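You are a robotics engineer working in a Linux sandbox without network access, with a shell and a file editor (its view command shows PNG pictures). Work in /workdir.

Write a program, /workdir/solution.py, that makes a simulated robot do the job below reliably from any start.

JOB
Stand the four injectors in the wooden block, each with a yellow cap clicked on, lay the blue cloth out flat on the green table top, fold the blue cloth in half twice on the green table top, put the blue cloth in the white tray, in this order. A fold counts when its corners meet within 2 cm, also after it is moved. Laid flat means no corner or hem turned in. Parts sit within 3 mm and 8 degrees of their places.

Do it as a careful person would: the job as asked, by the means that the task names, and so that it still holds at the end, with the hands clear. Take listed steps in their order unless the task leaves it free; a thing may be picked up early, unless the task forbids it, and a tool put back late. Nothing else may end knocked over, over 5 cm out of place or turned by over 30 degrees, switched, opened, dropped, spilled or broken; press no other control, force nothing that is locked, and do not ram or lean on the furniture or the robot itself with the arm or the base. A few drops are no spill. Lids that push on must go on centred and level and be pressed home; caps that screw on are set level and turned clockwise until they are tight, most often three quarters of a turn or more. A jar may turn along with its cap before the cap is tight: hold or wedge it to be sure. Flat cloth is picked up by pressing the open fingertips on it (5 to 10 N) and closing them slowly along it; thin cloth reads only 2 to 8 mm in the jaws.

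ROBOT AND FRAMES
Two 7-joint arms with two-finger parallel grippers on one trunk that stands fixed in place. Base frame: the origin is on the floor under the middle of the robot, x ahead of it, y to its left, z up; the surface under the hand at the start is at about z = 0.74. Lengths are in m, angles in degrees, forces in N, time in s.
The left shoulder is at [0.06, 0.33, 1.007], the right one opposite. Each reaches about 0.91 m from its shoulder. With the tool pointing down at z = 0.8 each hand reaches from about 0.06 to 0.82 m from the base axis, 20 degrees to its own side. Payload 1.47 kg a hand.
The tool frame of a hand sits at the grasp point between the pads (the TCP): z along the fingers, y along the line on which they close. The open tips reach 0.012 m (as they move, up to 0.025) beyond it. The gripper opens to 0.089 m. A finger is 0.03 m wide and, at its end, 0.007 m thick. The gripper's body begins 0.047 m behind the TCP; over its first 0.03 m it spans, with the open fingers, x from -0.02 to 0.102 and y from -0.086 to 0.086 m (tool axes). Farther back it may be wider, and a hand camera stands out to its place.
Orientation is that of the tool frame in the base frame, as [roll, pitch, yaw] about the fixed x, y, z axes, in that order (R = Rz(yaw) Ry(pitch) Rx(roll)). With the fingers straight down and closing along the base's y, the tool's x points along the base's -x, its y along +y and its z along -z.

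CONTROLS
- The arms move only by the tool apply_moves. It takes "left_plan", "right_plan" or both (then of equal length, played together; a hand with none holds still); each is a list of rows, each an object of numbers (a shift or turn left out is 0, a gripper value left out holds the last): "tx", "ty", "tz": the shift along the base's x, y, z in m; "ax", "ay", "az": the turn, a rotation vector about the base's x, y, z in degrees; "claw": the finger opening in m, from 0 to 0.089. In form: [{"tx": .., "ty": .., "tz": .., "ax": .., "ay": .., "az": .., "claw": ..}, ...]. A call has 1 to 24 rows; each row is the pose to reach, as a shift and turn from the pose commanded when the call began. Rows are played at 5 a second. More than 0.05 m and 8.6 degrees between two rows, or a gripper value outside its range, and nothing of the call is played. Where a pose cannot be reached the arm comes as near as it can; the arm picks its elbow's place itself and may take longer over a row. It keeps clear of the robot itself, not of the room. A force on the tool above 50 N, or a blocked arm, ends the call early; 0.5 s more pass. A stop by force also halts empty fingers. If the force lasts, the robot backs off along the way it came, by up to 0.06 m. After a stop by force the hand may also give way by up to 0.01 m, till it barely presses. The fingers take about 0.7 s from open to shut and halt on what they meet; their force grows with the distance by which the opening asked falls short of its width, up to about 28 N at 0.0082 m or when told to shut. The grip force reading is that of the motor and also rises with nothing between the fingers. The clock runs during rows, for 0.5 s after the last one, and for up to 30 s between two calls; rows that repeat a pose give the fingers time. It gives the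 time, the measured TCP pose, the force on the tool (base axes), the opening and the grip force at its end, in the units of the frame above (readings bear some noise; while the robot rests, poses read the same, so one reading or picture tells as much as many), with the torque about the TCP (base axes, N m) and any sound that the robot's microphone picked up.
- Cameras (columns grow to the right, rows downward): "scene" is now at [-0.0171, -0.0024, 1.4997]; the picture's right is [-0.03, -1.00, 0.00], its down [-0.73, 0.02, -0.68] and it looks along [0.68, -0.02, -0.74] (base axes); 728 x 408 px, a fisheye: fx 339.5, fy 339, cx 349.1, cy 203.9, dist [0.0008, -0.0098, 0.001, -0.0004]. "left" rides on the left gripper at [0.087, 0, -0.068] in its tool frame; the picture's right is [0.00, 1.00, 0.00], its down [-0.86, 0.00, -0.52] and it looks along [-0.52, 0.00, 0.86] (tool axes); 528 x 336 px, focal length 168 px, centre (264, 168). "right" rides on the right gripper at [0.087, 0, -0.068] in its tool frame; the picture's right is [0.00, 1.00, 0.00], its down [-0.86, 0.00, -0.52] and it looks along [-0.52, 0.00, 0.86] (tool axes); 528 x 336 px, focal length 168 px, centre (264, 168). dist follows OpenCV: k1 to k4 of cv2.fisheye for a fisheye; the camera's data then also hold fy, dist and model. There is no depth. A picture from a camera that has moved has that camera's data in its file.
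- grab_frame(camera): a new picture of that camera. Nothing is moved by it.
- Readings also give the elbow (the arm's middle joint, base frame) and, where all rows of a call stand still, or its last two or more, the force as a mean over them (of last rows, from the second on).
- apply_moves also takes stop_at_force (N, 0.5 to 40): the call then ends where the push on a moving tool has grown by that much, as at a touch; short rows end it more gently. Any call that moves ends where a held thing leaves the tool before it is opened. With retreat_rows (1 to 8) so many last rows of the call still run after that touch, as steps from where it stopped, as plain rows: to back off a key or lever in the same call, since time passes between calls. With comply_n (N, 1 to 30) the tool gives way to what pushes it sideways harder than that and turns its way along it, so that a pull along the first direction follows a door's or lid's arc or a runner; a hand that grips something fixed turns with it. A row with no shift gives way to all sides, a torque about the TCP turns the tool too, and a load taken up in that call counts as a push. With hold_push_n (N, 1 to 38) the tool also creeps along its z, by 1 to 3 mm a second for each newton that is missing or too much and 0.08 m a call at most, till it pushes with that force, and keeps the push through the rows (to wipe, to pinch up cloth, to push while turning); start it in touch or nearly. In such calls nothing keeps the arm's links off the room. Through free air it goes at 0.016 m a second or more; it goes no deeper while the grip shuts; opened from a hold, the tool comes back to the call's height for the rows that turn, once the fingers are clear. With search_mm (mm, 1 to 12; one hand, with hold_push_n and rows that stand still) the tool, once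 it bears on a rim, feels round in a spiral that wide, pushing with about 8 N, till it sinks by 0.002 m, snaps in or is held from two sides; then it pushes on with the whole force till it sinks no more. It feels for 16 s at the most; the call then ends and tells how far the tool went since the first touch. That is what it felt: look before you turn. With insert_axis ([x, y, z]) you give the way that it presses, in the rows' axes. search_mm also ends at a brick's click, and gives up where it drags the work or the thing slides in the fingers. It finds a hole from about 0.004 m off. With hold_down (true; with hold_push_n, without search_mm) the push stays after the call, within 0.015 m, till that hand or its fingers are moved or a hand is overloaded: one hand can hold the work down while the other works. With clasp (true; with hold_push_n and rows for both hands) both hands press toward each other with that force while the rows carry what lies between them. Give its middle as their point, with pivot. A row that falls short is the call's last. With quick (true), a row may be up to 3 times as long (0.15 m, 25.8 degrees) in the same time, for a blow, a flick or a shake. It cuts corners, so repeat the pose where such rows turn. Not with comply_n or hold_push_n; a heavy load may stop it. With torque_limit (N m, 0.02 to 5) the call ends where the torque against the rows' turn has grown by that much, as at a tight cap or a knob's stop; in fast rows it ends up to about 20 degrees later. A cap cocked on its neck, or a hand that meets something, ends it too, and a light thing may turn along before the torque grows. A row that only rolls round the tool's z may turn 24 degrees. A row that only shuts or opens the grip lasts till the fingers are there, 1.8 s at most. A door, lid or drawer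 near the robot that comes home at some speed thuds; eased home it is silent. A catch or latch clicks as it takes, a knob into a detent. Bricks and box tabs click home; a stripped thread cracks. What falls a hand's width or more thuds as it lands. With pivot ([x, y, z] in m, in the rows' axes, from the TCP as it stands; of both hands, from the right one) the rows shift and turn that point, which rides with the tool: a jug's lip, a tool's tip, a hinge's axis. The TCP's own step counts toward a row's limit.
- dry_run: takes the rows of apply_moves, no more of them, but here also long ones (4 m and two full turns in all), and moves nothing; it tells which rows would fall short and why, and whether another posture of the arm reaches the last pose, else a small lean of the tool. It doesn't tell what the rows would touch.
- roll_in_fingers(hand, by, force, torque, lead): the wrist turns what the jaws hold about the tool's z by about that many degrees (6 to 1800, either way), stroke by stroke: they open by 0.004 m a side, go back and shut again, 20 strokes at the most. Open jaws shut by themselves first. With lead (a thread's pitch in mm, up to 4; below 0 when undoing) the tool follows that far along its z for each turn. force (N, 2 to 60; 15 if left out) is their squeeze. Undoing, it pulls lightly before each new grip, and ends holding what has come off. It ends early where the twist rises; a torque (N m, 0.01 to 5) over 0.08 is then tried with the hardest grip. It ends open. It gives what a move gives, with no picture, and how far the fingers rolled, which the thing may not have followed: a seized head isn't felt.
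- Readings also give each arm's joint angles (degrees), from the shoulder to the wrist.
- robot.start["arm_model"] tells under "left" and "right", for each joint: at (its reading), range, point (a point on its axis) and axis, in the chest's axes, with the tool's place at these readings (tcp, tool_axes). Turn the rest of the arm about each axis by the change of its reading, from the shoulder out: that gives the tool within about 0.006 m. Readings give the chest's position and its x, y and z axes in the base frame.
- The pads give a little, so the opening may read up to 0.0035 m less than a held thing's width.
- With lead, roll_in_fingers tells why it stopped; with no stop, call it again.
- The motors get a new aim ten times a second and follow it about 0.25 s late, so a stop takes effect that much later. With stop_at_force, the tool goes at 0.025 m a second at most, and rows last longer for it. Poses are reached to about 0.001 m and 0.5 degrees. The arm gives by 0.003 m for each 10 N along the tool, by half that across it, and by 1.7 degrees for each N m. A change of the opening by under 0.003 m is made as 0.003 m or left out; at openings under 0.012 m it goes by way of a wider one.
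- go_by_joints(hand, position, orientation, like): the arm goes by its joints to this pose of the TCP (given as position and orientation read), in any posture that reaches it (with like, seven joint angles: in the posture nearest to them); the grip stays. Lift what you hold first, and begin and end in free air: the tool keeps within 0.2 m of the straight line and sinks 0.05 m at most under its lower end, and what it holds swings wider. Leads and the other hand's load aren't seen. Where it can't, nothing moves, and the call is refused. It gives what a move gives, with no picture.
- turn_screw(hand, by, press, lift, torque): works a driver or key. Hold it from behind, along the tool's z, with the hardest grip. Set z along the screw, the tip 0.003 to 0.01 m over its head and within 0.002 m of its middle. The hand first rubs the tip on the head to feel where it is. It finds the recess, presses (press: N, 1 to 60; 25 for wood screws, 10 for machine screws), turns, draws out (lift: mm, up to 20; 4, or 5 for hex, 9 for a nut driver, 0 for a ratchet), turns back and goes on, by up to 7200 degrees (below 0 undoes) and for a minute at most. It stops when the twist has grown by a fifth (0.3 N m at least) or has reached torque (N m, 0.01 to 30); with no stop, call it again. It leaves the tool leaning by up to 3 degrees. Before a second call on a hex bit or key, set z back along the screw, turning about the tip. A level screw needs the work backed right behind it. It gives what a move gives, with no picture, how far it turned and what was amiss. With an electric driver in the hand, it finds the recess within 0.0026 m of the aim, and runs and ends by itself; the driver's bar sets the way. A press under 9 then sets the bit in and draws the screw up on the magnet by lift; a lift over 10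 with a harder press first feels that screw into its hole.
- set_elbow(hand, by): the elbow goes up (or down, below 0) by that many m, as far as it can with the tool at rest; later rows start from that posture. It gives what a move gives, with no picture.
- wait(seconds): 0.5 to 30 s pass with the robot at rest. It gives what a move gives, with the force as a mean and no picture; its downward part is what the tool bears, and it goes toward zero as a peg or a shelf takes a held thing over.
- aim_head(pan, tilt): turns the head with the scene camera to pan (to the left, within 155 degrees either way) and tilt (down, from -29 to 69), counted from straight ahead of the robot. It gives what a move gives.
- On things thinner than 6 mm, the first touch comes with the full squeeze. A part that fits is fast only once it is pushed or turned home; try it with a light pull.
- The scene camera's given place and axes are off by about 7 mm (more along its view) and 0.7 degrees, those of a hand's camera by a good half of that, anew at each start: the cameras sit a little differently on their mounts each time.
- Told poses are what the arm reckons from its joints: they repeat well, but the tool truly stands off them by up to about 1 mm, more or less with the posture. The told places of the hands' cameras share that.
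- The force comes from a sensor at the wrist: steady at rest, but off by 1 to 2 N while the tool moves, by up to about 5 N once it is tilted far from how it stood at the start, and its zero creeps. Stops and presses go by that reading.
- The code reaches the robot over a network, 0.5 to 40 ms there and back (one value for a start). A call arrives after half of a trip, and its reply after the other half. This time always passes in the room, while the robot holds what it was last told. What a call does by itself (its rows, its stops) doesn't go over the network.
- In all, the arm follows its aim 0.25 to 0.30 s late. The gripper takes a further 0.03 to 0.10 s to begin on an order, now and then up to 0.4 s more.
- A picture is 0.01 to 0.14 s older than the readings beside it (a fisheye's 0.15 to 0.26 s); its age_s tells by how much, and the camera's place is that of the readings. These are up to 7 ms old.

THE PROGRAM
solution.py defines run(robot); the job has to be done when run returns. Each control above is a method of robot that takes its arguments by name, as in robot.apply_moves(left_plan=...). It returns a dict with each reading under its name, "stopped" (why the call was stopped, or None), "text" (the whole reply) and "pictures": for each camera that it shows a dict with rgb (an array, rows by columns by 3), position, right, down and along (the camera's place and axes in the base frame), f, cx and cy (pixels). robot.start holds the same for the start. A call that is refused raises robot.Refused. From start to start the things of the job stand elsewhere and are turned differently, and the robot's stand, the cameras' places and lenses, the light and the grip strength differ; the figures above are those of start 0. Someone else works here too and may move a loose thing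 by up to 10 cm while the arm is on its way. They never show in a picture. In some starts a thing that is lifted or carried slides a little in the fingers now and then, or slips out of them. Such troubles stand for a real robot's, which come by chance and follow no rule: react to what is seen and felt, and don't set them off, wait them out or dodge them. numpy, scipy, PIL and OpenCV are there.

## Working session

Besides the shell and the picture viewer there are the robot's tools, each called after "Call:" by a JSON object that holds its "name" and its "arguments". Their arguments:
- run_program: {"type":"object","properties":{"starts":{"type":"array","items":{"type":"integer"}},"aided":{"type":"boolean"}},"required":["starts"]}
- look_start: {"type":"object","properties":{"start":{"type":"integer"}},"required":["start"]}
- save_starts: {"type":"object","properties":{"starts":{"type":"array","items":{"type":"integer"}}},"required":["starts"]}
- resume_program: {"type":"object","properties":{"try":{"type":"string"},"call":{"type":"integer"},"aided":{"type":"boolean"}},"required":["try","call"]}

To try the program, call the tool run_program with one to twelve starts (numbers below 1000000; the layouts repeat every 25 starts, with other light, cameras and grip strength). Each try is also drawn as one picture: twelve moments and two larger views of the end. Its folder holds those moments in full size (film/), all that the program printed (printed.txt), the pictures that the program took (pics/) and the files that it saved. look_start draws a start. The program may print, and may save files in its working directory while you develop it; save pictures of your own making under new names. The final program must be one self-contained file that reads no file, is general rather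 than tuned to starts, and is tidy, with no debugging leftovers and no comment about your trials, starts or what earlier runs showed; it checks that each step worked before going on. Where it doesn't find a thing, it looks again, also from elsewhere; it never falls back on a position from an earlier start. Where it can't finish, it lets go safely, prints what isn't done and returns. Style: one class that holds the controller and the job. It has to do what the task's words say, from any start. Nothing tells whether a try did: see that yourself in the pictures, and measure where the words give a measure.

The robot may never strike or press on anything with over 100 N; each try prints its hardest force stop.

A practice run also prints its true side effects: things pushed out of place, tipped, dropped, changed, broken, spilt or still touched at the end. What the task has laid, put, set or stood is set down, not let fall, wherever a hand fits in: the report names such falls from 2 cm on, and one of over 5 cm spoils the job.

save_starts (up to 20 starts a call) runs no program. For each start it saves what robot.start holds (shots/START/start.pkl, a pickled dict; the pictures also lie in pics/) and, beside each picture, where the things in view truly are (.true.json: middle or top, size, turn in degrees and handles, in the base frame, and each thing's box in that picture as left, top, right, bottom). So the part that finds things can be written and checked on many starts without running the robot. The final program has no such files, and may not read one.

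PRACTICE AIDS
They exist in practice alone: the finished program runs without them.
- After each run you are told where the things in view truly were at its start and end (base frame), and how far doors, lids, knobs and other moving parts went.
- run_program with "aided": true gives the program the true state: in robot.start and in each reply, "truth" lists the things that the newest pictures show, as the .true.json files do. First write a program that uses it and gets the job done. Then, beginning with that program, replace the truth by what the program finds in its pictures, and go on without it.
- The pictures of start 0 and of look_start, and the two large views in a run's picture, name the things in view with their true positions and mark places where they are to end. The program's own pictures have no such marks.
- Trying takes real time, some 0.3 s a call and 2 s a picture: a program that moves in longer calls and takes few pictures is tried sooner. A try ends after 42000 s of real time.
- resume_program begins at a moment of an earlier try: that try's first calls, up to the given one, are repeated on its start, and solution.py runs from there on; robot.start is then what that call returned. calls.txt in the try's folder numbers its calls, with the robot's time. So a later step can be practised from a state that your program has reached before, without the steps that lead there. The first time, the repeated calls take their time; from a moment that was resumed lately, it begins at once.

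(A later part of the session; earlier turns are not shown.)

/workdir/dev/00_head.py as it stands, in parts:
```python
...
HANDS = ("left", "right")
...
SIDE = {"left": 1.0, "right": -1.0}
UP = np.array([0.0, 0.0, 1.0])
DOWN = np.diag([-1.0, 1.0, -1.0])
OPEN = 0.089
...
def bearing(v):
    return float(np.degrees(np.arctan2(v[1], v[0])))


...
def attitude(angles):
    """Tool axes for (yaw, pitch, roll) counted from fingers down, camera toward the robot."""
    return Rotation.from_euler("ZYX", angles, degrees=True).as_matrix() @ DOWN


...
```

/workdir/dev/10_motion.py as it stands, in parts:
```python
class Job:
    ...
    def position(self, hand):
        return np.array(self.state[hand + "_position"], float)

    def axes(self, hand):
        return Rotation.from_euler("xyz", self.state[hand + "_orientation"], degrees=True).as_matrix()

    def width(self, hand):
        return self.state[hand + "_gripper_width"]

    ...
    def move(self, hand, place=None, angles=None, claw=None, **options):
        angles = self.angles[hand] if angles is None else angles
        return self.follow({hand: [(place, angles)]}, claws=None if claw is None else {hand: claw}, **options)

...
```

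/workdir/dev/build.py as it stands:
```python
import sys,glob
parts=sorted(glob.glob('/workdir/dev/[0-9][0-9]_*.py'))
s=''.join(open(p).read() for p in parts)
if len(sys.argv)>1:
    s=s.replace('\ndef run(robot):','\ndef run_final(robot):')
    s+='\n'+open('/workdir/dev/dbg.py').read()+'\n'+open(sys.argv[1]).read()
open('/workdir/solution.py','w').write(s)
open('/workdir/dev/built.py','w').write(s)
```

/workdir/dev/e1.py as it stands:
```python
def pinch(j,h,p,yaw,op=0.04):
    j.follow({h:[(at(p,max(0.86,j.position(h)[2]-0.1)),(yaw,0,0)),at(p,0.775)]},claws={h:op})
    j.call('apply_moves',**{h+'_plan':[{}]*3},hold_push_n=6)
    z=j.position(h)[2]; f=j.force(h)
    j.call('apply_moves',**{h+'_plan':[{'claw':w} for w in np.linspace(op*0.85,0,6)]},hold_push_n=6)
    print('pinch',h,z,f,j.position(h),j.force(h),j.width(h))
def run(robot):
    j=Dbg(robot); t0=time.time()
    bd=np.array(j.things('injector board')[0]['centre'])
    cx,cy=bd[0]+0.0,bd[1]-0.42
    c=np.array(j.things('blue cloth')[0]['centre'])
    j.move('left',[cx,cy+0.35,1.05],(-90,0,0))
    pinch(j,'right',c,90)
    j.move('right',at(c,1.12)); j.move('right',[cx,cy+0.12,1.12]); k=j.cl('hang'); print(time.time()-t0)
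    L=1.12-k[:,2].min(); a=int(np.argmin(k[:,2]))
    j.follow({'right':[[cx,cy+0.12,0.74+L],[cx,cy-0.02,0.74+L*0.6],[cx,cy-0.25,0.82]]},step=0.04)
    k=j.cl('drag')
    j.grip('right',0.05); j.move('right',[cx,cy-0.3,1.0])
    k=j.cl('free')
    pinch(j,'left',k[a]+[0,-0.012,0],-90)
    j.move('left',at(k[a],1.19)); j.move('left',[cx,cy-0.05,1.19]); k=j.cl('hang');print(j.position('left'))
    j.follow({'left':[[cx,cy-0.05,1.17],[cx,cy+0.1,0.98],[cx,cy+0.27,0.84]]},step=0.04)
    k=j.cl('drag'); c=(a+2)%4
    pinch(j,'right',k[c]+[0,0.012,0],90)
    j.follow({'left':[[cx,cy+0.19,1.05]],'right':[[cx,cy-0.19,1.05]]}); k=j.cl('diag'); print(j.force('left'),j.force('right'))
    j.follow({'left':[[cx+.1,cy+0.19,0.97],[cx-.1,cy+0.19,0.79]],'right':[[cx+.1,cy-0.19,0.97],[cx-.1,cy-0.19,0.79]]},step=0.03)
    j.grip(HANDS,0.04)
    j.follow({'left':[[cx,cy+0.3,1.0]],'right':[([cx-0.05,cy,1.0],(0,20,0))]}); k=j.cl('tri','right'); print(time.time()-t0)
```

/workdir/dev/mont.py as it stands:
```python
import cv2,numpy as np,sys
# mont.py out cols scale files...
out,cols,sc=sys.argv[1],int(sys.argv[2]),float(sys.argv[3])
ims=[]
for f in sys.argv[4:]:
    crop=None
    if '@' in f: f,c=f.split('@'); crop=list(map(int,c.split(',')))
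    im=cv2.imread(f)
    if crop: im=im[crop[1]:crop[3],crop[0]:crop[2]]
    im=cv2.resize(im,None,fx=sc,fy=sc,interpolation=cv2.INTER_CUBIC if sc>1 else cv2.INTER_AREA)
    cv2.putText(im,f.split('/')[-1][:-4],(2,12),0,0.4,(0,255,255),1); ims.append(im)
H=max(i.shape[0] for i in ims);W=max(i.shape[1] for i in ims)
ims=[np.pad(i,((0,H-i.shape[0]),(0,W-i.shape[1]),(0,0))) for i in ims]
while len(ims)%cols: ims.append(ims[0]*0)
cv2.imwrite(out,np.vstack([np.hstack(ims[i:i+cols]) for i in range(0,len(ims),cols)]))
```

Call:
{"name": "run_program", "arguments": {"starts": [1,2,5], "aided": true}}

```text
start 1: the program ran to its end; ended at 34 s after 29 calls; force stops 0; side effects: none; picture: runs/004_start1/film.png
truly, at the start (base frame, m): tested injector middle [0.57, 0.344, 0.802], turned -90.0 degrees; tested injector middle [0.57, 0.298, 0.802], turned -90.0 degrees; tested injector middle [0.57, 0.252, 0.802], turned -90.0 degrees; tested injector middle [0.57, 0.206, 0.802], turned -90.0 degrees; yellow dust cap middle [0.528, 0.278, 0.759], turned -95.0 degrees; yellow dust cap middle [0.524, 0.373, 0.759], turned 161.0 degrees; yellow dust cap middle [0.529, 0.33, 0.759], turned 143.0 degrees; yellow dust cap middle [0.407, 0.355, 0.759], turned 63.0 degrees; blue cloth middle [0.413, -0.366, 0.757], its own corners [[0.519, -0.292, 0.741], [0.479, -0.402, 0.741], [0.343, -0.378, 0.741], [0.331, -0.284, 0.741]], 29% lying open; green table top top [0.67, 0.09, 0.74], turned -90.0 degrees; cloth tray top [0.74, 0.275, 0.744], turned -90.0 degrees; carrying block middle [0.472, 0.275, 0.777], turned -90.0 degrees; injector board middle [0.48, 0.275, 0.77], turned -90.0 degrees; red peg middle [0.685, -0.255, 0.746], turned -4.0 degrees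; orange t-shirt middle [0.463, 0.555, 0.783], its own corners (two of the hem, then the upper outer ends) [[0.344, 0.555, 0.749], [0.502, 0.571, 0.745], [0.364, 0.44, 0.756], [0.385, 0.636, 0.749]], the middle of its top edge [0.591, 0.484, 0.746], 14% lying open; yellow peg middle [0.685, -0.305, 0.746], turned 5.0 degrees
truly, at the end (base frame, m): tested injector middle [0.57, 0.344, 0.802], turned -90.0 degrees; tested injector middle [0.57, 0.298, 0.802], turned -90.0 degrees; tested injector middle [0.57, 0.252, 0.802], turned -90.0 degrees; tested injector middle [0.57, 0.206, 0.802], turned -90.0 degrees; yellow dust cap middle [0.528, 0.278, 0.759], turned -95.0 degrees; yellow dust cap middle [0.524, 0.373, 0.759], turned 161.0 degrees; yellow dust cap middle [0.529, 0.33, 0.759], turned 143.0 degrees; yellow dust cap middle [0.407, 0.355, 0.759], turned 63.0 degrees; blue cloth middle [0.413, -0.366, 0.757], its own corners [[0.519, -0.292, 0.741], [0.479, -0.402, 0.741], [0.343, -0.378, 0.741], [0.331, -0.284, 0.741]], 29% lying open; green table top top [0.67, 0.09, 0.74], turned -90.0 degrees; cloth tray top [0.74, 0.275, 0.744], turned -90.0 degrees; carrying block middle [0.472, 0.275, 0.777], turned -90.0 degrees; injector board middle [0.48, 0.275, 0.77], turned -90.0 degrees; red peg middle [0.685, -0.255, 0.746], turned -4.0 degrees; yellow peg middle [0.685, -0.305, 0.746], turned 5.0 degrees; white tray middle [0.74, 0.275, 0.751], turned -90.0 degrees
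pinch right 0.935 [-0.2  0.1  0. ] [ 0.4164 -0.3062  0.9323] [-0.2 -0.3 -0.1] 0.0065
  #7 TEXT taken
#7 12.1 hang [[0.519, -0.292, 0.741], [0.479, -0.402, 0.741], [0.343, -0.378, 0.741], [0.331, -0.284, 0.741]] 0.29 0.798 w 0.0888 0.0065
8.961753606796265
  #9 TEXT taken
#9 14.7 drag [[0.519, -0.292, 0.741], [0.479, -0.402, 0.741], [0.343, -0.378, 0.741], [0.331, -0.284, 0.741]] 0.29 0.798 w 0.0888 0.0065
  #12 TEXT taken
#12 16.6 free [[0.519, -0.292, 0.741], [0.479, -0.402, 0.741], [0.343, -0.378, 0.741], [0.331, -0.284, 0.741]] 0.29 0.798 w 0.0888 0.0497
pinch left 1.0132 [-0.1  0.  -0.2] [0.4846 0.0973 0.9983] [-0.2  0.  -0.2] 0.0
  #18 TEXT taken
#18 24.7 hang [[0.519, -0.292, 0.741], [0.479, -0.402, 0.741], [0.343, -0.378, 0.741], [0.331, -0.284, 0.741]] 0.29 0.798 w 0.0 0.0497
[ 0.4845 -0.0033  1.058 ]
  #20 TEXT taken
#20 25.5 drag [[0.519, -0.292, 0.741], [0.479, -0.402, 0.741], [0.343, -0.378, 0.741], [0.331, -0.284, 0.741]] 0.29 0.798 w 0.0 0.0497
pinch right 0.921 [-0.1 -0.2 -0.1] [ 0.4761 -0.2409  0.9212] [ 0.1 -0.6  0. ] 0.0335
  #25 TEXT taken
#25 29.9 diag [[0.519, -0.292, 0.741], [0.479, -0.402, 0.741], [0.343, -0.378, 0.741], [0.331, -0.284, 0.741]] 0.29 0.798 w 0.0 0.0335
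[-0.1  0.  -0.4] [ 0.  -0.3 -0.2]
  #29 TEXT taken
#29 33.8 tri [[0.519, -0.292, 0.741], [0.479, -0.402, 0.741], [0.343, -0.378, 0.741], [0.331, -0.284, 0.741]] 0.29 0.798 w 0.04 0.0397
28.08912968635559

start 2: the program ran to its end; ended at 37 s after 29 calls; force stops 0; side effects: none; picture: runs/004_start2/film.png
truly, at the start (base frame, m): tested injector middle [0.52, 0.394, 0.802], turned -90.0 degrees; tested injector middle [0.48, 0.324, 0.765], turned 97.0 degrees; tested injector middle [0.52, 0.302, 0.802], turned -90.0 degrees; tested injector middle [0.521, 0.179, 0.753], turned -173.0 degrees; yellow dust cap middle [0.368, 0.358, 0.759], turned 149.0 degrees; yellow dust cap middle [0.357, 0.415, 0.759], turned 63.0 degrees; yellow dust cap middle [0.311, 0.294, 0.759], turned 176.0 degrees; yellow dust cap middle [0.323, 0.23, 0.759], turned -57.0 degrees; blue cloth middle [0.406, -0.314, 0.758], its own corners [[0.52, -0.283, 0.758], [0.464, -0.36, 0.741], [0.353, -0.352, 0.741], [0.396, -0.221, 0.742]], 25% lying open; green table top top [0.62, 0.14, 0.74], turned -90.0 degrees; cloth tray top [0.728, 0.294, 0.744], turned -103.0 degrees; orange t-shirt middle [0.412, 0.605, 0.782], its own corners (two of the hem, then the upper outer ends) [[0.294, 0.605, 0.749], [0.452, 0.621, 0.745], [0.314, 0.49, 0.756], [0.336, 0.686, 0.749]], the middle of its top edge [0.541, 0.534, 0.746], 14% lying open; laundry tray middle [0.42, 0.597, 0.762], turned -90.0 degrees; carrying block middle [0.422, 0.325, 0.777], turned -90.0 degrees; injector board middle [0.43, 0.325, 0.77], turned -90.0 degrees
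truly, at the end (base frame, m): tested injector middle [0.52, 0.394, 0.802], turned -90.0 degrees; tested injector middle [0.48, 0.324, 0.765], turned 97.0 degrees; tested injector middle [0.52, 0.302, 0.802], turned -90.0 degrees; tested injector middle [0.521, 0.179, 0.753], turned -173.0 degrees; yellow dust cap middle [0.368, 0.358, 0.759], turned 149.0 degrees; yellow dust cap middle [0.357, 0.415, 0.759], turned 63.0 degrees; yellow dust cap middle [0.311, 0.294, 0.759], turned 176.0 degrees; yellow dust cap middle [0.323, 0.23, 0.759], turned -57.0 degrees; blue cloth middle [0.406, -0.314, 0.758], its own corners [[0.52, -0.283, 0.758], [0.464, -0.36, 0.741], [0.353, -0.352, 0.741], [0.396, -0.221, 0.742]], 25% lying open; green table top top [0.62, 0.14, 0.74], turned -90.0 degrees; cloth tray top [0.728, 0.294, 0.744], turned -103.0 degrees; carrying block middle [0.422, 0.325, 0.777], turned -90.0 degrees; injector board middle [0.43, 0.325, 0.77], turned -90.0 degrees; yellow peg middle [0.635, -0.255, 0.746], turned 5.0 degrees; white tray middle [0.728, 0.294, 0.751], turned -103.0 degrees
pinch right 1.0089 [ 0.2 -0.1 -0.1] [ 0.403  -0.288   1.0046] [-0.1  0.3  0. ] 0.0
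  #7 TEXT taken
#7 13.8 hang [[0.52, -0.283, 0.758], [0.464, -0.36, 0.741], [0.353, -0.352, 0.741], [0.396, -0.221, 0.742]] 0.25 0.798 w 0.0888 0.0
10.827235460281372
  #9 TEXT taken
#9 17.1 drag [[0.52, -0.283, 0.758], [0.464, -0.36, 0.741], [0.353, -0.352, 0.741], [0.396, -0.221, 0.742]] 0.25 0.798 w 0.0888 0.0
  #12 TEXT taken
#12 19.1 free [[0.52, -0.283, 0.758], [0.464, -0.36, 0.741], [0.353, -0.352, 0.741], [0.396, -0.221, 0.742]] 0.25 0.798 w 0.0888 0.0496
pinch left 0.9949 [-1.3 10.   4.5] [ 0.4518 -0.0926  0.9943] [-1.4  9.8  5.8] 0.0
  #18 TEXT taken
#18 27.1 hang [[0.52, -0.283, 0.758], [0.464, -0.36, 0.741], [0.353, -0.352, 0.741], [0.396, -0.221, 0.742]] 0.25 0.798 w 0.0 0.0496
[ 0.4519 -0.0929  0.9953]
  #20 TEXT taken
#20 27.9 drag [[0.52, -0.283, 0.758], [0.464, -0.36, 0.741], [0.353, -0.352, 0.741], [0.396, -0.221, 0.742]] 0.25 0.798 w 0.0 0.0496
pinch right 0.9379 [  3.4 -10.6   0.4] [ 0.4263 -0.1748  0.9375] [  3.6 -10.2   1. ] 0.0336
  #25 TEXT taken
#25 32.5 diag [[0.52, -0.283, 0.758], [0.464, -0.36, 0.741], [0.353, -0.352, 0.741], [0.396, -0.221, 0.742]] 0.25 0.798 w 0.0 0.0336
[ 0.  -0.1  0.1] [-0.1  0.1 -0.3]
  #29 TEXT taken
#29 37.2 tri [[0.52, -0.283, 0.758], [0.464, -0.36, 0.741], [0.353, -0.352, 0.741], [0.396, -0.221, 0.742]] 0.25 0.798 w 0.04 0.0396
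33.41280770301819

start 5: the program ran to its end; ended at 37 s after 29 calls; force stops 0; side effects: none; picture: runs/004_start5/film.png
truly, at the start (base frame, m): tested injector middle [0.57, 0.344, 0.802], turned -90.0 degrees; tested injector middle [0.57, 0.298, 0.802], turned -90.0 degrees; tested injector middle [0.57, 0.252, 0.802], turned -90.0 degrees; tested injector middle [0.57, 0.206, 0.802], turned -90.0 degrees; yellow dust cap middle [0.357, 0.352, 0.759], turned 44.0 degrees; yellow dust cap middle [0.392, 0.323, 0.759], turned -179.0 degrees; yellow dust cap middle [0.358, 0.251, 0.759], turned -65.0 degrees; yellow dust cap middle [0.534, 0.341, 0.759], turned -178.0 degrees; blue cloth middle [0.465, -0.365, 0.757], its own corners [[0.594, -0.367, 0.741], [0.509, -0.435, 0.741], [0.407, -0.371, 0.741], [0.472, -0.238, 0.741]], 30% lying open; green table top top [0.67, 0.09, 0.74], turned -90.0 degrees; cloth tray top [0.754, 0.264, 0.744], turned -95.0 degrees; carrying block middle [0.472, 0.275, 0.777], turned -90.0 degrees; injector board middle [0.48, 0.275, 0.77], turned -90.0 degrees
truly, at the end (base frame, m): tested injector middle [0.57, 0.344, 0.802], turned -90.0 degrees; tested injector middle [0.57, 0.298, 0.802], turned -90.0 degrees; tested injector middle [0.57, 0.252, 0.802], turned -90.0 degrees; tested injector middle [0.57, 0.206, 0.802], turned -90.0 degrees; yellow dust cap middle [0.357, 0.352, 0.759], turned 44.0 degrees; yellow dust cap middle [0.392, 0.323, 0.759], turned -179.0 degrees; yellow dust cap middle [0.358, 0.251, 0.759], turned -65.0 degrees; yellow dust cap middle [0.534, 0.341, 0.759], turned -178.0 degrees; blue cloth middle [0.465, -0.365, 0.757], its own corners [[0.594,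 -0.367, 0.741], [0.509, -0.435, 0.741], [0.407, -0.371, 0.741], [0.472, -0.238, 0.741]], 30% lying open; green table top top [0.67, 0.09, 0.74], turned -90.0 degrees; cloth tray top [0.754, 0.264, 0.744], turned -95.0 degrees; carrying block middle [0.472, 0.275, 0.777], turned -90.0 degrees; injector board middle [0.48, 0.275, 0.77], turned -90.0 degrees; red peg middle [0.685, -0.255, 0.746], turned -4.0 degrees; white tray middle [0.754, 0.264, 0.751], turned -95.0 degrees; yellow peg middle [0.685, -0.305, 0.746], turned 5.0 degrees
pinch right 1.0038 [ 0.   0.2 -0.3] [ 0.4426 -0.304   1.0006] [ 0.1  0.1 -0.2] 0.0
  #7 TEXT taken
#7 13.5 hang [[0.594, -0.367, 0.741], [0.509, -0.435, 0.741], [0.407, -0.371, 0.741], [0.472, -0.238, 0.741]] 0.3 0.804 w 0.0887 0.0
10.309200048446655
  #9 TEXT taken
#9 15.9 drag [[0.594, -0.367, 0.741], [0.509, -0.435, 0.741], [0.407, -0.371, 0.741], [0.472, -0.238, 0.741]] 0.3 0.804 w 0.0887 0.0
  #12 TEXT taken
#12 18.3 free [[0.594, -0.367, 0.741], [0.509, -0.435, 0.741], [0.407, -0.371, 0.741], [0.472, -0.238, 0.741]] 0.3 0.804 w 0.0887 0.0503
pinch left 1.0433 [0.  0.1 0.2] [0.4717 0.1824 1.0302] [0.  0.  0.1] 0.0
  #18 TEXT taken
#18 26.7 hang [[0.594, -0.367, 0.741], [0.509, -0.435, 0.741], [0.407, -0.371, 0.741], [0.472, -0.238, 0.741]] 0.3 0.804 w 0.0 0.0503
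[0.484  0.011  1.0949]
  #20 TEXT taken
#20 27.6 drag [[0.594, -0.367, 0.741], [0.509, -0.435, 0.741], [0.407, -0.371, 0.741], [0.472, -0.238, 0.741]] 0.3 0.804 w 0.0 0.0503
pinch right 0.935 [ 0.2  0.  -0.1] [ 0.4781 -0.2079  0.9351] [ 0.   0.  -0.3] 0.0344
  #25 TEXT taken
#25 31.2 diag [[0.594, -0.367, 0.741], [0.509, -0.435, 0.741], [0.407, -0.371, 0.741], [0.472, -0.238, 0.741]] 0.3 0.804 w 0.0 0.0344
[-0.2 -0.2  0.2] [ 0.   0.  -0.2]
  #29 TEXT taken
#29 36.6 tri [[0.594, -0.367, 0.741], [0.509, -0.435, 0.741], [0.407, -0.371, 0.741], [0.472, -0.238, 0.741]] 0.3 0.804 w 0.0401 0.0405
31.06987190246582
```

```bash
cd /workdir; ls runs; python3 dev/mont.py /tmp/a.png 4 1 $(for d in $(ls -d runs/* | tail -3); do ls $d/pics/*_scene.png | tail -n +2 | sed 's/$/@150,0,600,336/'; ls $d/pics/*_right.png | tail -n 1| sed 's/$/@40,0,490,336/'; echo $d/pics/000_scene.png@150,0,600,336; done)
```

```text
002_start0
003_start0
004_start1
004_start2
004_start5
```

View /workdir/runs/004_start1/film.png

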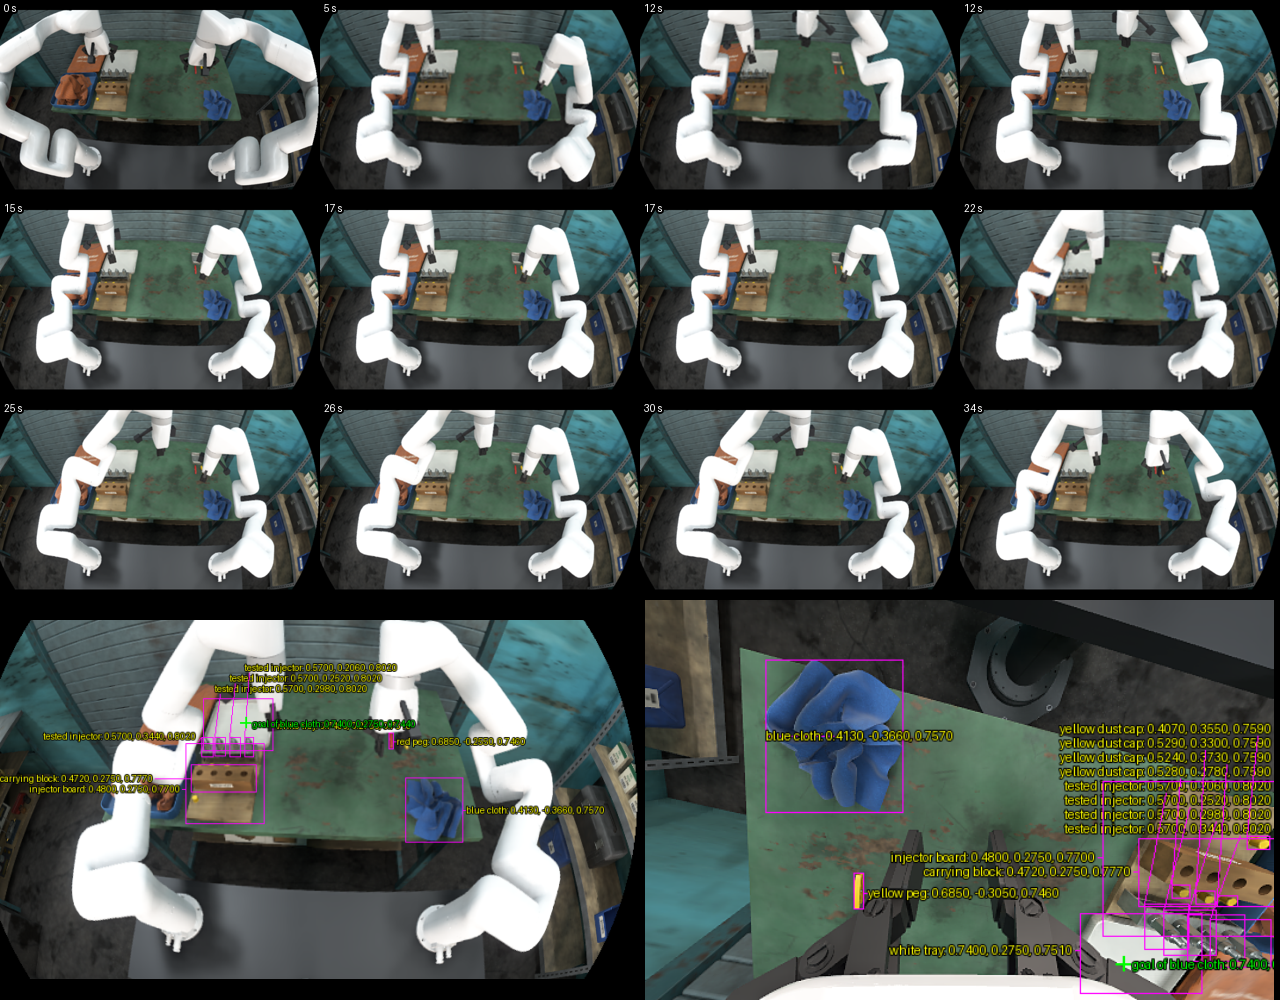

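```bash
cd /workdir; python3 -c "
import pickle
for i in range(15):
    d=pickle.load(open(f'shots/{i}/start.pkl','rb')); print(i,d['left_joint angles'],d['right_joint angles'],d['head pan, tilt'],d['pictures']['scene']['position'],d['pictures']['left']['f'],d['pictures']['right']['f'],d['pictures']['scene']['f'])
"
```

```text
0 [-65.2, -13.6, 40.6, 118.2, 9.2, 72.5, 151.7] [26.4, 9.0, 14.3, 86.0, -2.2, 85.4, -139.2] [-1.6, 47.3] [-0.0171 -0.0024  1.4997] 167.5 167.5 339.5
1 [84.3, -32.5, -60.4, 119.5, -28.3, 79.4, -146.1] [82.7, -23.6, -51.0, 123.5, -19.0, 72.7, -140.1] [3.4, 58.4] [-0.0293  0.0044  1.4845] 167.5 167.5 339.5
2 [-41.0, -15.0, -11.4, 125.3, -3.1, 69.4, 129.2] [46.9, -14.6, -8.4, 109.8, -2.1, 84.6, -141.0] [1.4, 58.7] [-0.0297  0.0017  1.484 ] 167.5 167.5 339.5
3 [81.9, -43.7, -46.2, 124.1, -30.1, 89.5, -134.7] [30.1, -5.6, -0.4, 113.7, 0.0, 71.9, -150.3] [1.9, 57.5] [-0.0274  0.0025  1.4844] 167.5 167.5 339.5
4 [84.9, -43.5, -43.9, 114.6, -28.9, 98.6, -134.7] [34.6, -6.5, -5.0, 110.4, -0.5, 76.0, -150.1] [10.4, 51.5] [-0.0227  0.0146  1.4938] 167.5 167.5 339.5
5 [79.8, -28.0, -45.5, 115.5, -19.6, 85.1, -140.5] [53.6, -18.9, -15.5, 116.3, -5.1, 82.1, -140.5] [9.4, 54.2] [-0.0253  0.0127  1.49  ] 167.5 167.5 339.5
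6 [59.7, -33.1, -31.9, 116.6, -16.8, 92.3, -148.5] [45.6, -15.3, -7.6, 115.9, -2.0, 79.2, -141.2] [13.4, 59.2] [-0.0322  0.0166  1.4835] 167.5 167.5 339.5
7 [56.1, -25.3, -38.4, 123.8, -15.8, 77.0, -155.9] [47.1, -15.1, -8.8, 108.4, -2.3, 86.5, -141.4] [5.1, 51.7] [-0.0218  0.0072  1.4935] 167.5 167.5 339.5
8 [-15.5, -18.0, -29.8, 117.3, -8.9, 78.6, 137.8] [83.2, -20.9, -51.3, 122.5, -17.1, 71.8, -140.9] [-5.0, 41.8] [-0.0124 -0.0078  1.5083] 167.5 167.5 339.5
9 [38.8, -19.0, -15.5, 123.4, -5.1, 75.0, -154.6] [83.7, -26.0, -48.7, 115.2, -19.4, 83.0, -139.5] [-7.2, 64.3] [-0.0374 -0.0082  1.4774] 167.5 167.5 339.5
10 [79.9, -49.3, -44.2, 126.2, -32.0, 93.1, -134.4] [3.8, 9.7, 25.8, 99.6, -4.4, 71.8, -149.4] [17.9, 44.2] [-0.0185  0.027   1.5044] 167.5 167.5 339.5
11 [-28.7, 7.5, -14.1, 96.0, 1.9, 76.7, 136.9] [79.9, -31.8, -48.4, 125.5, -23.8, 78.0, -138.6] [-2.4, 41.7] [-0.0122 -0.0038  1.5083] 167.5 167.5 339.5
12 [84.5, -41.5, -44.9, 115.8, -28.1, 95.5, -135.1] [30.2, -4.6, -0.1, 115.1, 0.1, 69.5, -149.8] [20.6, 61.3] [-0.0374  0.0242  1.4809] 167.5 167.5 339.5
13 [-52.3, -14.6, 8.4, 108.2, 2.1, 86.2, 135.8] [78.9, -34.2, -43.4, 115.0, -22.8, 91.2, -139.6] [-4.2, 59.0] [-0.0303 -0.0053  1.4837] 167.5 167.5 339.5
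14 [61.4, -26.1, -23.3, 121.1, -10.1, 83.3, -138.4] [57.7, -26.1, -20.3, 118.5, -8.8, 86.2, -140.1] [7.9, 60.8] [-0.033   0.0096  1.4815] 167.5 167.5 339.5
```

```bash
cd /workdir; python3 - <<'E'
import re
p='dev/00_head.py'; s=open(p).read()
s=s.replace("DOWN = np.diag([-1.0, 1.0, -1.0])","DOWN = np.diag([1.0, -1.0, -1.0])").replace("camera toward the robot","camera ahead")
open(p,'w').write(s)
p='dev/10_motion.py'; s=open(p).read()
s+='''    def azimuth(self, hand, place):
        """The direction from the hand's shoulder to a place; the wrist turns about 170 degrees either way from it."""
        return bearing(np.asarray(place[:2]) - [0.06, 0.33 * SIDE[hand]])

    def settle(self, hand, place, angles):
        """Go by the joints to a pose in the plain elbow-up posture."""
        swing = -SIDE[hand] * self.azimuth(hand, place)
        like = [swing, -15.0, 0.0, 115.0, 0.0, 80.0, swing + SIDE[hand] * angles[0]]
        orientation = Rotation.from_matrix(attitude(angles)).as_euler("xyz", degrees=True)
        self.call("go_by_joints", hand=hand, position=[float(v) for v in place],
                  orientation=[float(v) for v in orientation], like=[float(v) for v in like])
        self.angles[hand] = np.array(angles, float)

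'''
open(p,'w').write(s)
E
cat > dev/dbg.py <<'E'
import time, pickle, builtins
np.set_printoptions(precision=4,suppress=True,linewidth=200)
_log=open('log.txt','w')
def print(*a,**k): builtins.print(*a,file=_log,flush=True,**k)
class Dbg(Job):
    truth=None; n=0
    def call(s,name,**k):
        s.n+=1
        o=Job.call(s,name,**k)
        if o.get('truth'): s.truth=o['truth']
        if o.get('stopped') and not k.get('stop_at_force'): print('  #%d STOP'%s.n,name,o['stopped'])
        for line in o['text'].split('\n'):
            key=line.split(': ')[0]
            if line.strip() and line!='taken' and not line.startswith(('stopped in','left_','right_','clock','chest','head pan','left joints','right joints','truth')): print('  #%d TEXT'%s.n,line[:300])
        return o
    def follow(s,paths,**k):
        ok=Job.follow(s,paths,**k)
        if not ok and not s.state.get('stopped'):
            for h in paths: print('  #%d SHORT'%s.n,h,paths[h][-1],s.position(h),s.angles[h],s.state[h+'_joint angles'])
        return ok
    def things(s,n): return [t for t in (s.truth or s.robot.start['truth']) if t['name']==n]
    def pic(s,c): return s.call('grab_frame',camera=c)['pictures'][c]
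    def cl(s,tag='',cam='scene'):
        s.pic(cam)
        for c in s.things('blue cloth'):
            print('#%d %.1f %s'%(s.n,s.state['clock'],tag),c['own_corners'],c['lies_open'],c['top_z'],'w',s.width('left'),s.width('right'))
            return np.array(c['own_corners'])
    def resume(s):
        for h in HANDS:
            a=Rotation.from_matrix(s.axes(h)@DOWN).as_euler('ZYX',degrees=True)
            az=s.azimuth(h,s.position(h))
            a[0]=(a[0]-az+180)%360-180+az
            s.angles[h]=a
E
python3 - <<'E'
p='/workdir/dev/e1.py'; s=open(p).read()
s=s.replace("j.move('left',[cx,cy+0.35,1.05],(-90,0,0))","j.settle('left',[cx,cy+0.4,1.05],(0,0,0)); j.settle('right',[cx,cy-0.25,1.02],(0,0,0)); print(j.state['clock'],j.state['left_joint angles'],j.state['right_joint angles'])")
s=s.replace("pinch(j,'right',c,90)","pinch(j,'right',c,0)").replace("[0,-0.012,0],-90","[0,-0.012,0],90").replace("[0,0.012,0],90","[0,0.012,0],-90")
s=s.replace("j.move('right',[cx,cy-0.3,1.0])","j.move('right',[cx,cy-0.35,1.0],(-90,0,0))").replace("([cx-0.05,cy,1.0],(0,20,0))","([cx-0.05,cy,1.0],(0,-25,0))")
open(p,'w').write(s)
E
python3 dev/build.py dev/e1.py
```

```text
(no output)
```

Call:
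{"name": "run_program", "arguments": {"starts": [1,5], "aided": true}}

```text
start 1: the program ran to its end; ended at 57 s after 30 calls; force stops 0; side effects: none; picture: runs/005_start1/film.png
truly, at the start (base frame, m): tested injector middle [0.57, 0.344, 0.802], turned -90.0 degrees; tested injector middle [0.57, 0.298, 0.802], turned -90.0 degrees; tested injector middle [0.57, 0.252, 0.802], turned -90.0 degrees; tested injector middle [0.57, 0.206, 0.802], turned -90.0 degrees; yellow dust cap middle [0.528, 0.278, 0.759], turned -95.0 degrees; yellow dust cap middle [0.524, 0.373, 0.759], turned 161.0 degrees; yellow dust cap middle [0.529, 0.33, 0.759], turned 143.0 degrees; yellow dust cap middle [0.407, 0.355, 0.759], turned 63.0 degrees; blue cloth middle [0.413, -0.366, 0.757], its own corners [[0.519, -0.292, 0.741], [0.479, -0.402, 0.741], [0.343, -0.378, 0.741], [0.331, -0.284, 0.741]], 29% lying open; green table top top [0.67, 0.09, 0.74], turned -90.0 degrees; cloth tray top [0.74, 0.275, 0.744], turned -90.0 degrees; carrying block middle [0.472, 0.275, 0.777], turned -90.0 degrees; injector board middle [0.48, 0.275, 0.77], turned -90.0 degrees; red peg middle [0.685, -0.255, 0.746], turned -4.0 degrees; orange t-shirt middle [0.463, 0.555, 0.783], its own corners (two of the hem, then the upper outer ends) [[0.344, 0.555, 0.749], [0.502, 0.571, 0.745], [0.364, 0.44, 0.756], [0.385, 0.636, 0.749]], the middle of its top edge [0.591, 0.484, 0.746], 14% lying open; yellow peg middle [0.685, -0.305, 0.746], turned 5.0 degrees
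truly, at the end (base frame, m): tested injector middle [0.57, 0.344, 0.802], turned -90.0 degrees; tested injector middle [0.57, 0.298, 0.802], turned -90.0 degrees; tested injector middle [0.57, 0.252, 0.802], turned -90.0 degrees; tested injector middle [0.57, 0.206, 0.802], turned -90.0 degrees; yellow dust cap middle [0.528, 0.278, 0.759], turned -95.0 degrees; yellow dust cap middle [0.524, 0.373, 0.759], turned 161.0 degrees; yellow dust cap middle [0.529, 0.33, 0.759], turned 143.0 degrees; yellow dust cap middle [0.407, 0.355, 0.759], turned 63.0 degrees; blue cloth middle [0.489, -0.338, 0.755], its own corners [[0.486, -0.304, 0.741], [0.547, -0.355, 0.741], [0.526, -0.305, 0.754], [0.327, -0.294, 0.741]], 29% lying open; green table top top [0.67, 0.09, 0.74], turned -90.0 degrees; cloth tray top [0.74, 0.275, 0.744], turned -90.0 degrees; carrying block middle [0.472, 0.275, 0.777], turned -90.0 degrees; injector board middle [0.48, 0.275, 0.77], turned -90.0 degrees; red peg middle [0.685, -0.255, 0.746], turned -4.0 degrees; white tray middle [0.74, 0.275, 0.751], turned -90.0 degrees; yellow peg middle [0.685, -0.305, 0.746], turned 5.0 degrees

start 5: the program ran to its end; ended at 64 s after 30 calls; force stops 0; side effects: none; picture: runs/005_start5/film.png
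truly, at the start (base frame, m): tested injector middle [0.57, 0.344, 0.802], turned -90.0 degrees; tested injector middle [0.57, 0.298, 0.802], turned -90.0 degrees; tested injector middle [0.57, 0.252, 0.802], turned -90.0 degrees; tested injector middle [0.57, 0.206, 0.802], turned -90.0 degrees; yellow dust cap middle [0.357, 0.352, 0.759], turned 44.0 degrees; yellow dust cap middle [0.392, 0.323, 0.759], turned -179.0 degrees; yellow dust cap middle [0.358, 0.251, 0.759], turned -65.0 degrees; yellow dust cap middle [0.534, 0.341, 0.759], turned -178.0 degrees; blue cloth middle [0.465, -0.365, 0.757], its own corners [[0.594, -0.367, 0.741], [0.509, -0.435, 0.741], [0.407, -0.371, 0.741], [0.472, -0.238, 0.741]], 30% lying open; green table top top [0.67, 0.09, 0.74], turned -90.0 degrees; cloth tray top [0.754, 0.264, 0.744], turned -95.0 degrees; carrying block middle [0.472, 0.275, 0.777], turned -90.0 degrees; injector board middle [0.48, 0.275, 0.77], turned -90.0 degrees
truly, at the end (base frame, m): tested injector middle [0.57, 0.344, 0.802], turned -90.0 degrees; tested injector middle [0.57, 0.298, 0.802], turned -90.0 degrees; tested injector middle [0.57, 0.252, 0.802], turned -90.0 degrees; tested injector middle [0.57, 0.206, 0.802], turned -90.0 degrees; yellow dust cap middle [0.357, 0.352, 0.759], turned 44.0 degrees; yellow dust cap middle [0.392, 0.323, 0.759], turned -179.0 degrees; yellow dust cap middle [0.358, 0.251, 0.759], turned -65.0 degrees; yellow dust cap middle [0.534, 0.341, 0.759], turned -178.0 degrees; blue cloth middle [0.474, -0.382, 0.756], its own corners [[0.594, -0.347, 0.747], [0.588, -0.413, 0.742], [0.407, -0.339, 0.741], [0.369, -0.258, 0.741]], 30% lying open; green table top top [0.67, 0.09, 0.74], turned -90.0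 degrees; cloth tray top [0.754, 0.264, 0.744], turned -95.0 degrees; carrying block middle [0.472, 0.275, 0.777], turned -90.0 degrees; injector board middle [0.48, 0.275, 0.77], turned -90.0 degrees; red peg middle [0.685, -0.255, 0.746], turned -4.0 degrees; white tray middle [0.754, 0.264, 0.751], turned -95.0 degrees; yellow peg middle [0.685, -0.305, 0.746], turned 5.0 degrees
```

```bash
cd /workdir; ls runs/005*; cat runs/005*/log.txt;  python3 dev/mont.py /tmp/a.png 4 1 $(for d in $(ls -d runs/* | tail -2); do ls $d/pics/*_scene.png | tail -n +1 | sed 's/$/@170,0,570,336/'; ls $d/pics/*_right.png | tail -n 1| sed 's/$/@64,0,464,336/';  done)
```

```text
runs/005_start1:
calls.txt
film
film.png
log.txt
pics
printed.txt
solution.py

runs/005_start5:
calls.txt
film
film.png
log.txt
pics
printed.txt
solution.py
7.2 [13.0, -10.3, -2.6, 114.4, -0.5, 75.9, 10.5] [-6.9, -10.2, -1.9, 119.1, -0.2, 71.1, -8.6]
pinch right 0.7696 [ 0.1 -0.4  2.3] [ 0.4131 -0.3652  0.7686] [-1.1  0.   6.1] 0.0073
  #6 STOP apply_moves stopped in row 3 (right hand): the held thing left the tool; the commanded pose is now the measured one
#8 22.1 hang [[0.515, -0.287, 0.741], [0.48, -0.401, 0.741], [0.342, -0.379, 0.741], [0.32, -0.296, 0.741]] 0.3 0.784 w 0.0888 0.0
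45.76976537704468
#10 26.2 drag [[0.515, -0.287, 0.741], [0.48, -0.401, 0.741], [0.342, -0.379, 0.741], [0.32, -0.296, 0.741]] 0.3 0.784 w 0.0888 0.0
#13 31.2 free [[0.515, -0.287, 0.741], [0.48, -0.401, 0.741], [0.342, -0.379, 0.741], [0.32, -0.296, 0.741]] 0.3 0.784 w 0.0888 0.05
  #14 TEXT left hand out of reach, approached as far as the arm can: row 11 (row 11: the arm is stretched; short by 0.018 m and 3.0 degrees)
  #14 SHORT left [ 0.515 -0.299  0.775] [ 0.5079 -0.1956  0.9683] [73.4  0.1 -0.1] [48.4, 64.3, 8.0, 17.1, -7.3, 98.5, 124.2]
pinch left 0.9582 [-0.1 -0.3 -0.5] [ 0.5071 -0.1956  0.9511] [ 0.1 -0.1 -0.3] 0.0
  #17 TEXT left hand out of reach, approached as far as the arm can: row 1 (row 1: the arm is stretched; short by 0.031 m and 0.0 degrees)
  #17 SHORT left (array([ 0.515, -0.287,  1.19 ]), array([73.4,  0.1, -0.1])) [ 0.5074 -0.1989  0.962 ] [73.4  0.1 -0.1] [48.2, 62.8, 8.3, 21.1, -7.3, 96.3, 124.6]
  #18 TEXT left hand out of reach, approached as far as the arm can: row 1 (row 1: the arm is stretched; short by 0.029 m and 0.0 degrees)
  #18 SHORT left ([np.float64(0.48), np.float64(-0.19499999999999995), 1.19], array([73.4,  0.1, -0.1])) [ 0.5048 -0.1973  0.9715] [73.4  0.1 -0.1] [49.0, 58.5, 3.4, 27.3, -2.9, 94.0, 123.9]
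#19 39.5 hang [[0.515, -0.287, 0.741], [0.48, -0.401, 0.741], [0.342, -0.379, 0.741], [0.32, -0.296, 0.741]] 0.3 0.784 w 0.0 0.05
[ 0.5048 -0.1973  0.9715]
  #20 TEXT left hand out of reach, approached as far as the arm can: row 1 (row 1: the arm is stretched; short by 0.028 m and 0.0 degrees)
  #20 SHORT left [np.float64(0.48), np.float64(0.12500000000000006), 0.84] [ 0.503  -0.1962  0.9752] [73.4  0.1 -0.1] [49.0, 57.5, 3.5, 28.5, -2.9, 93.9, 124.0]
#21 40.3 drag [[0.515, -0.287, 0.741], [0.48, -0.401, 0.741], [0.342, -0.379, 0.741], [0.32, -0.296, 0.741]] 0.3 0.784 w 0.0 0.05
pinch right 0.7704 [-0.6 -0.3  1.7] [ 0.3425 -0.367   0.7715] [-1.3  0.4  7.2] 0.0076
#26 49.6 diag [[0.438, -0.287, 0.79], [0.545, -0.357, 0.741], [0.45, -0.301, 0.844], [0.441, -0.305, 0.993]] 0.14 1.044 w 0.0 0.0035
[-0.2 -0.2 -0.3] [-0.2 -0.5 -0.2]
#30 57.1 tri [[0.486, -0.304, 0.741], [0.547, -0.355, 0.741], [0.526, -0.305, 0.754], [0.327, -0.294, 0.741]] 0.29 0.788 w 0.04 0.0397
118.8582456111908
7.0 [11.6, -10.1, -1.4, 114.1, -0.2, 76.1, 10.1] [-4.7, -10.0, -3.9, 118.9, -0.6, 71.4, -8.4]
pinch right 0.7684 [0.2 0.1 0.6] [ 0.4665 -0.3646  0.7683] [ 0.4 -0.5  5.3] 0.0032
#8 17.1 hang [[0.575, -0.018, 1.047], [0.552, -0.067, 1.011], [0.434, -0.062, 0.969], [0.392, 0.041, 0.963]] 0.18 1.134 w 0.0887 0.0029
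50.17717480659485
#10 20.9 drag [[0.571, -0.386, 0.742], [0.57, -0.407, 0.741], [0.407, -0.339, 0.741], [0.381, -0.258, 0.741]] 0.24 0.831 w 0.0887 0.0029
#13 25.1 free [[0.586, -0.374, 0.741], [0.572, -0.406, 0.741], [0.408, -0.339, 0.741], [0.38, -0.26, 0.741]] 0.26 0.808 w 0.0887 0.05
pinch left 0.7669 [-0.3 -0.3  1. ] [ 0.3806 -0.2732  0.7682] [0.6 0.1 6.1] 0.0084
  #17 STOP apply_moves stopped in row 4 (left hand): the held thing left the tool; the commanded pose is now the measured one
  #18 TEXT left hand out of reach, approached as far as the arm can: row 4 (row 4: the arm is stretched; short by 0.027 m and 0.0 degrees)
  #18 SHORT left ([np.float64(0.48), np.float64(-0.19499999999999995), 1.19], array([90.,  0.,  0.])) [ 0.4213 -0.2368  1.0169] [90.  0.  0.] [54.7, 56.4, 12.8, 23.6, -10.9, 100.4, 149.7]
#19 41.3 hang [[0.585, -0.369, 0.741], [0.573, -0.407, 0.741], [0.407, -0.339, 0.741], [0.366, -0.255, 0.741]] 0.27 0.804 w 0.0 0.05
[ 0.4213 -0.2368  1.0169]
  #20 TEXT left hand out of reach, approached as far as the arm can: row 1 (row 1: the arm is stretched; short by 0.03 m and 0.0 degrees)
  #20 SHORT left [np.float64(0.48), np.float64(0.12500000000000006), 0.84] [ 0.4217 -0.2347  1.0195] [90.  0.  0.] [55.0, 54.4, 9.3, 26.6, -7.7, 99.2, 149.1]
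#21 42.0 drag [[0.585, -0.369, 0.741], [0.573, -0.407, 0.741], [0.407, -0.339, 0.741], [0.366, -0.255, 0.741]] 0.27 0.804 w 0.0 0.05
pinch right 0.7694 [0.  0.3 0.5] [ 0.5743 -0.3951  0.7658] [-1.3  0.1  6.8] 0.0
#26 55.1 diag [[0.594, -0.347, 0.747], [0.588, -0.413, 0.742], [0.407, -0.339, 0.741], [0.366, -0.257, 0.741]] 0.29 0.801 w 0.0 0.0
[0.3 0.1 0.4] [ 0.   0.  -0.1]
#30 64.1 tri [[0.594, -0.347, 0.747], [0.588, -0.413, 0.742], [0.407, -0.339, 0.741], [0.369, -0.258, 0.741]] 0.3 0.799 w 0.0401 0.0401
152.6199929714203
```

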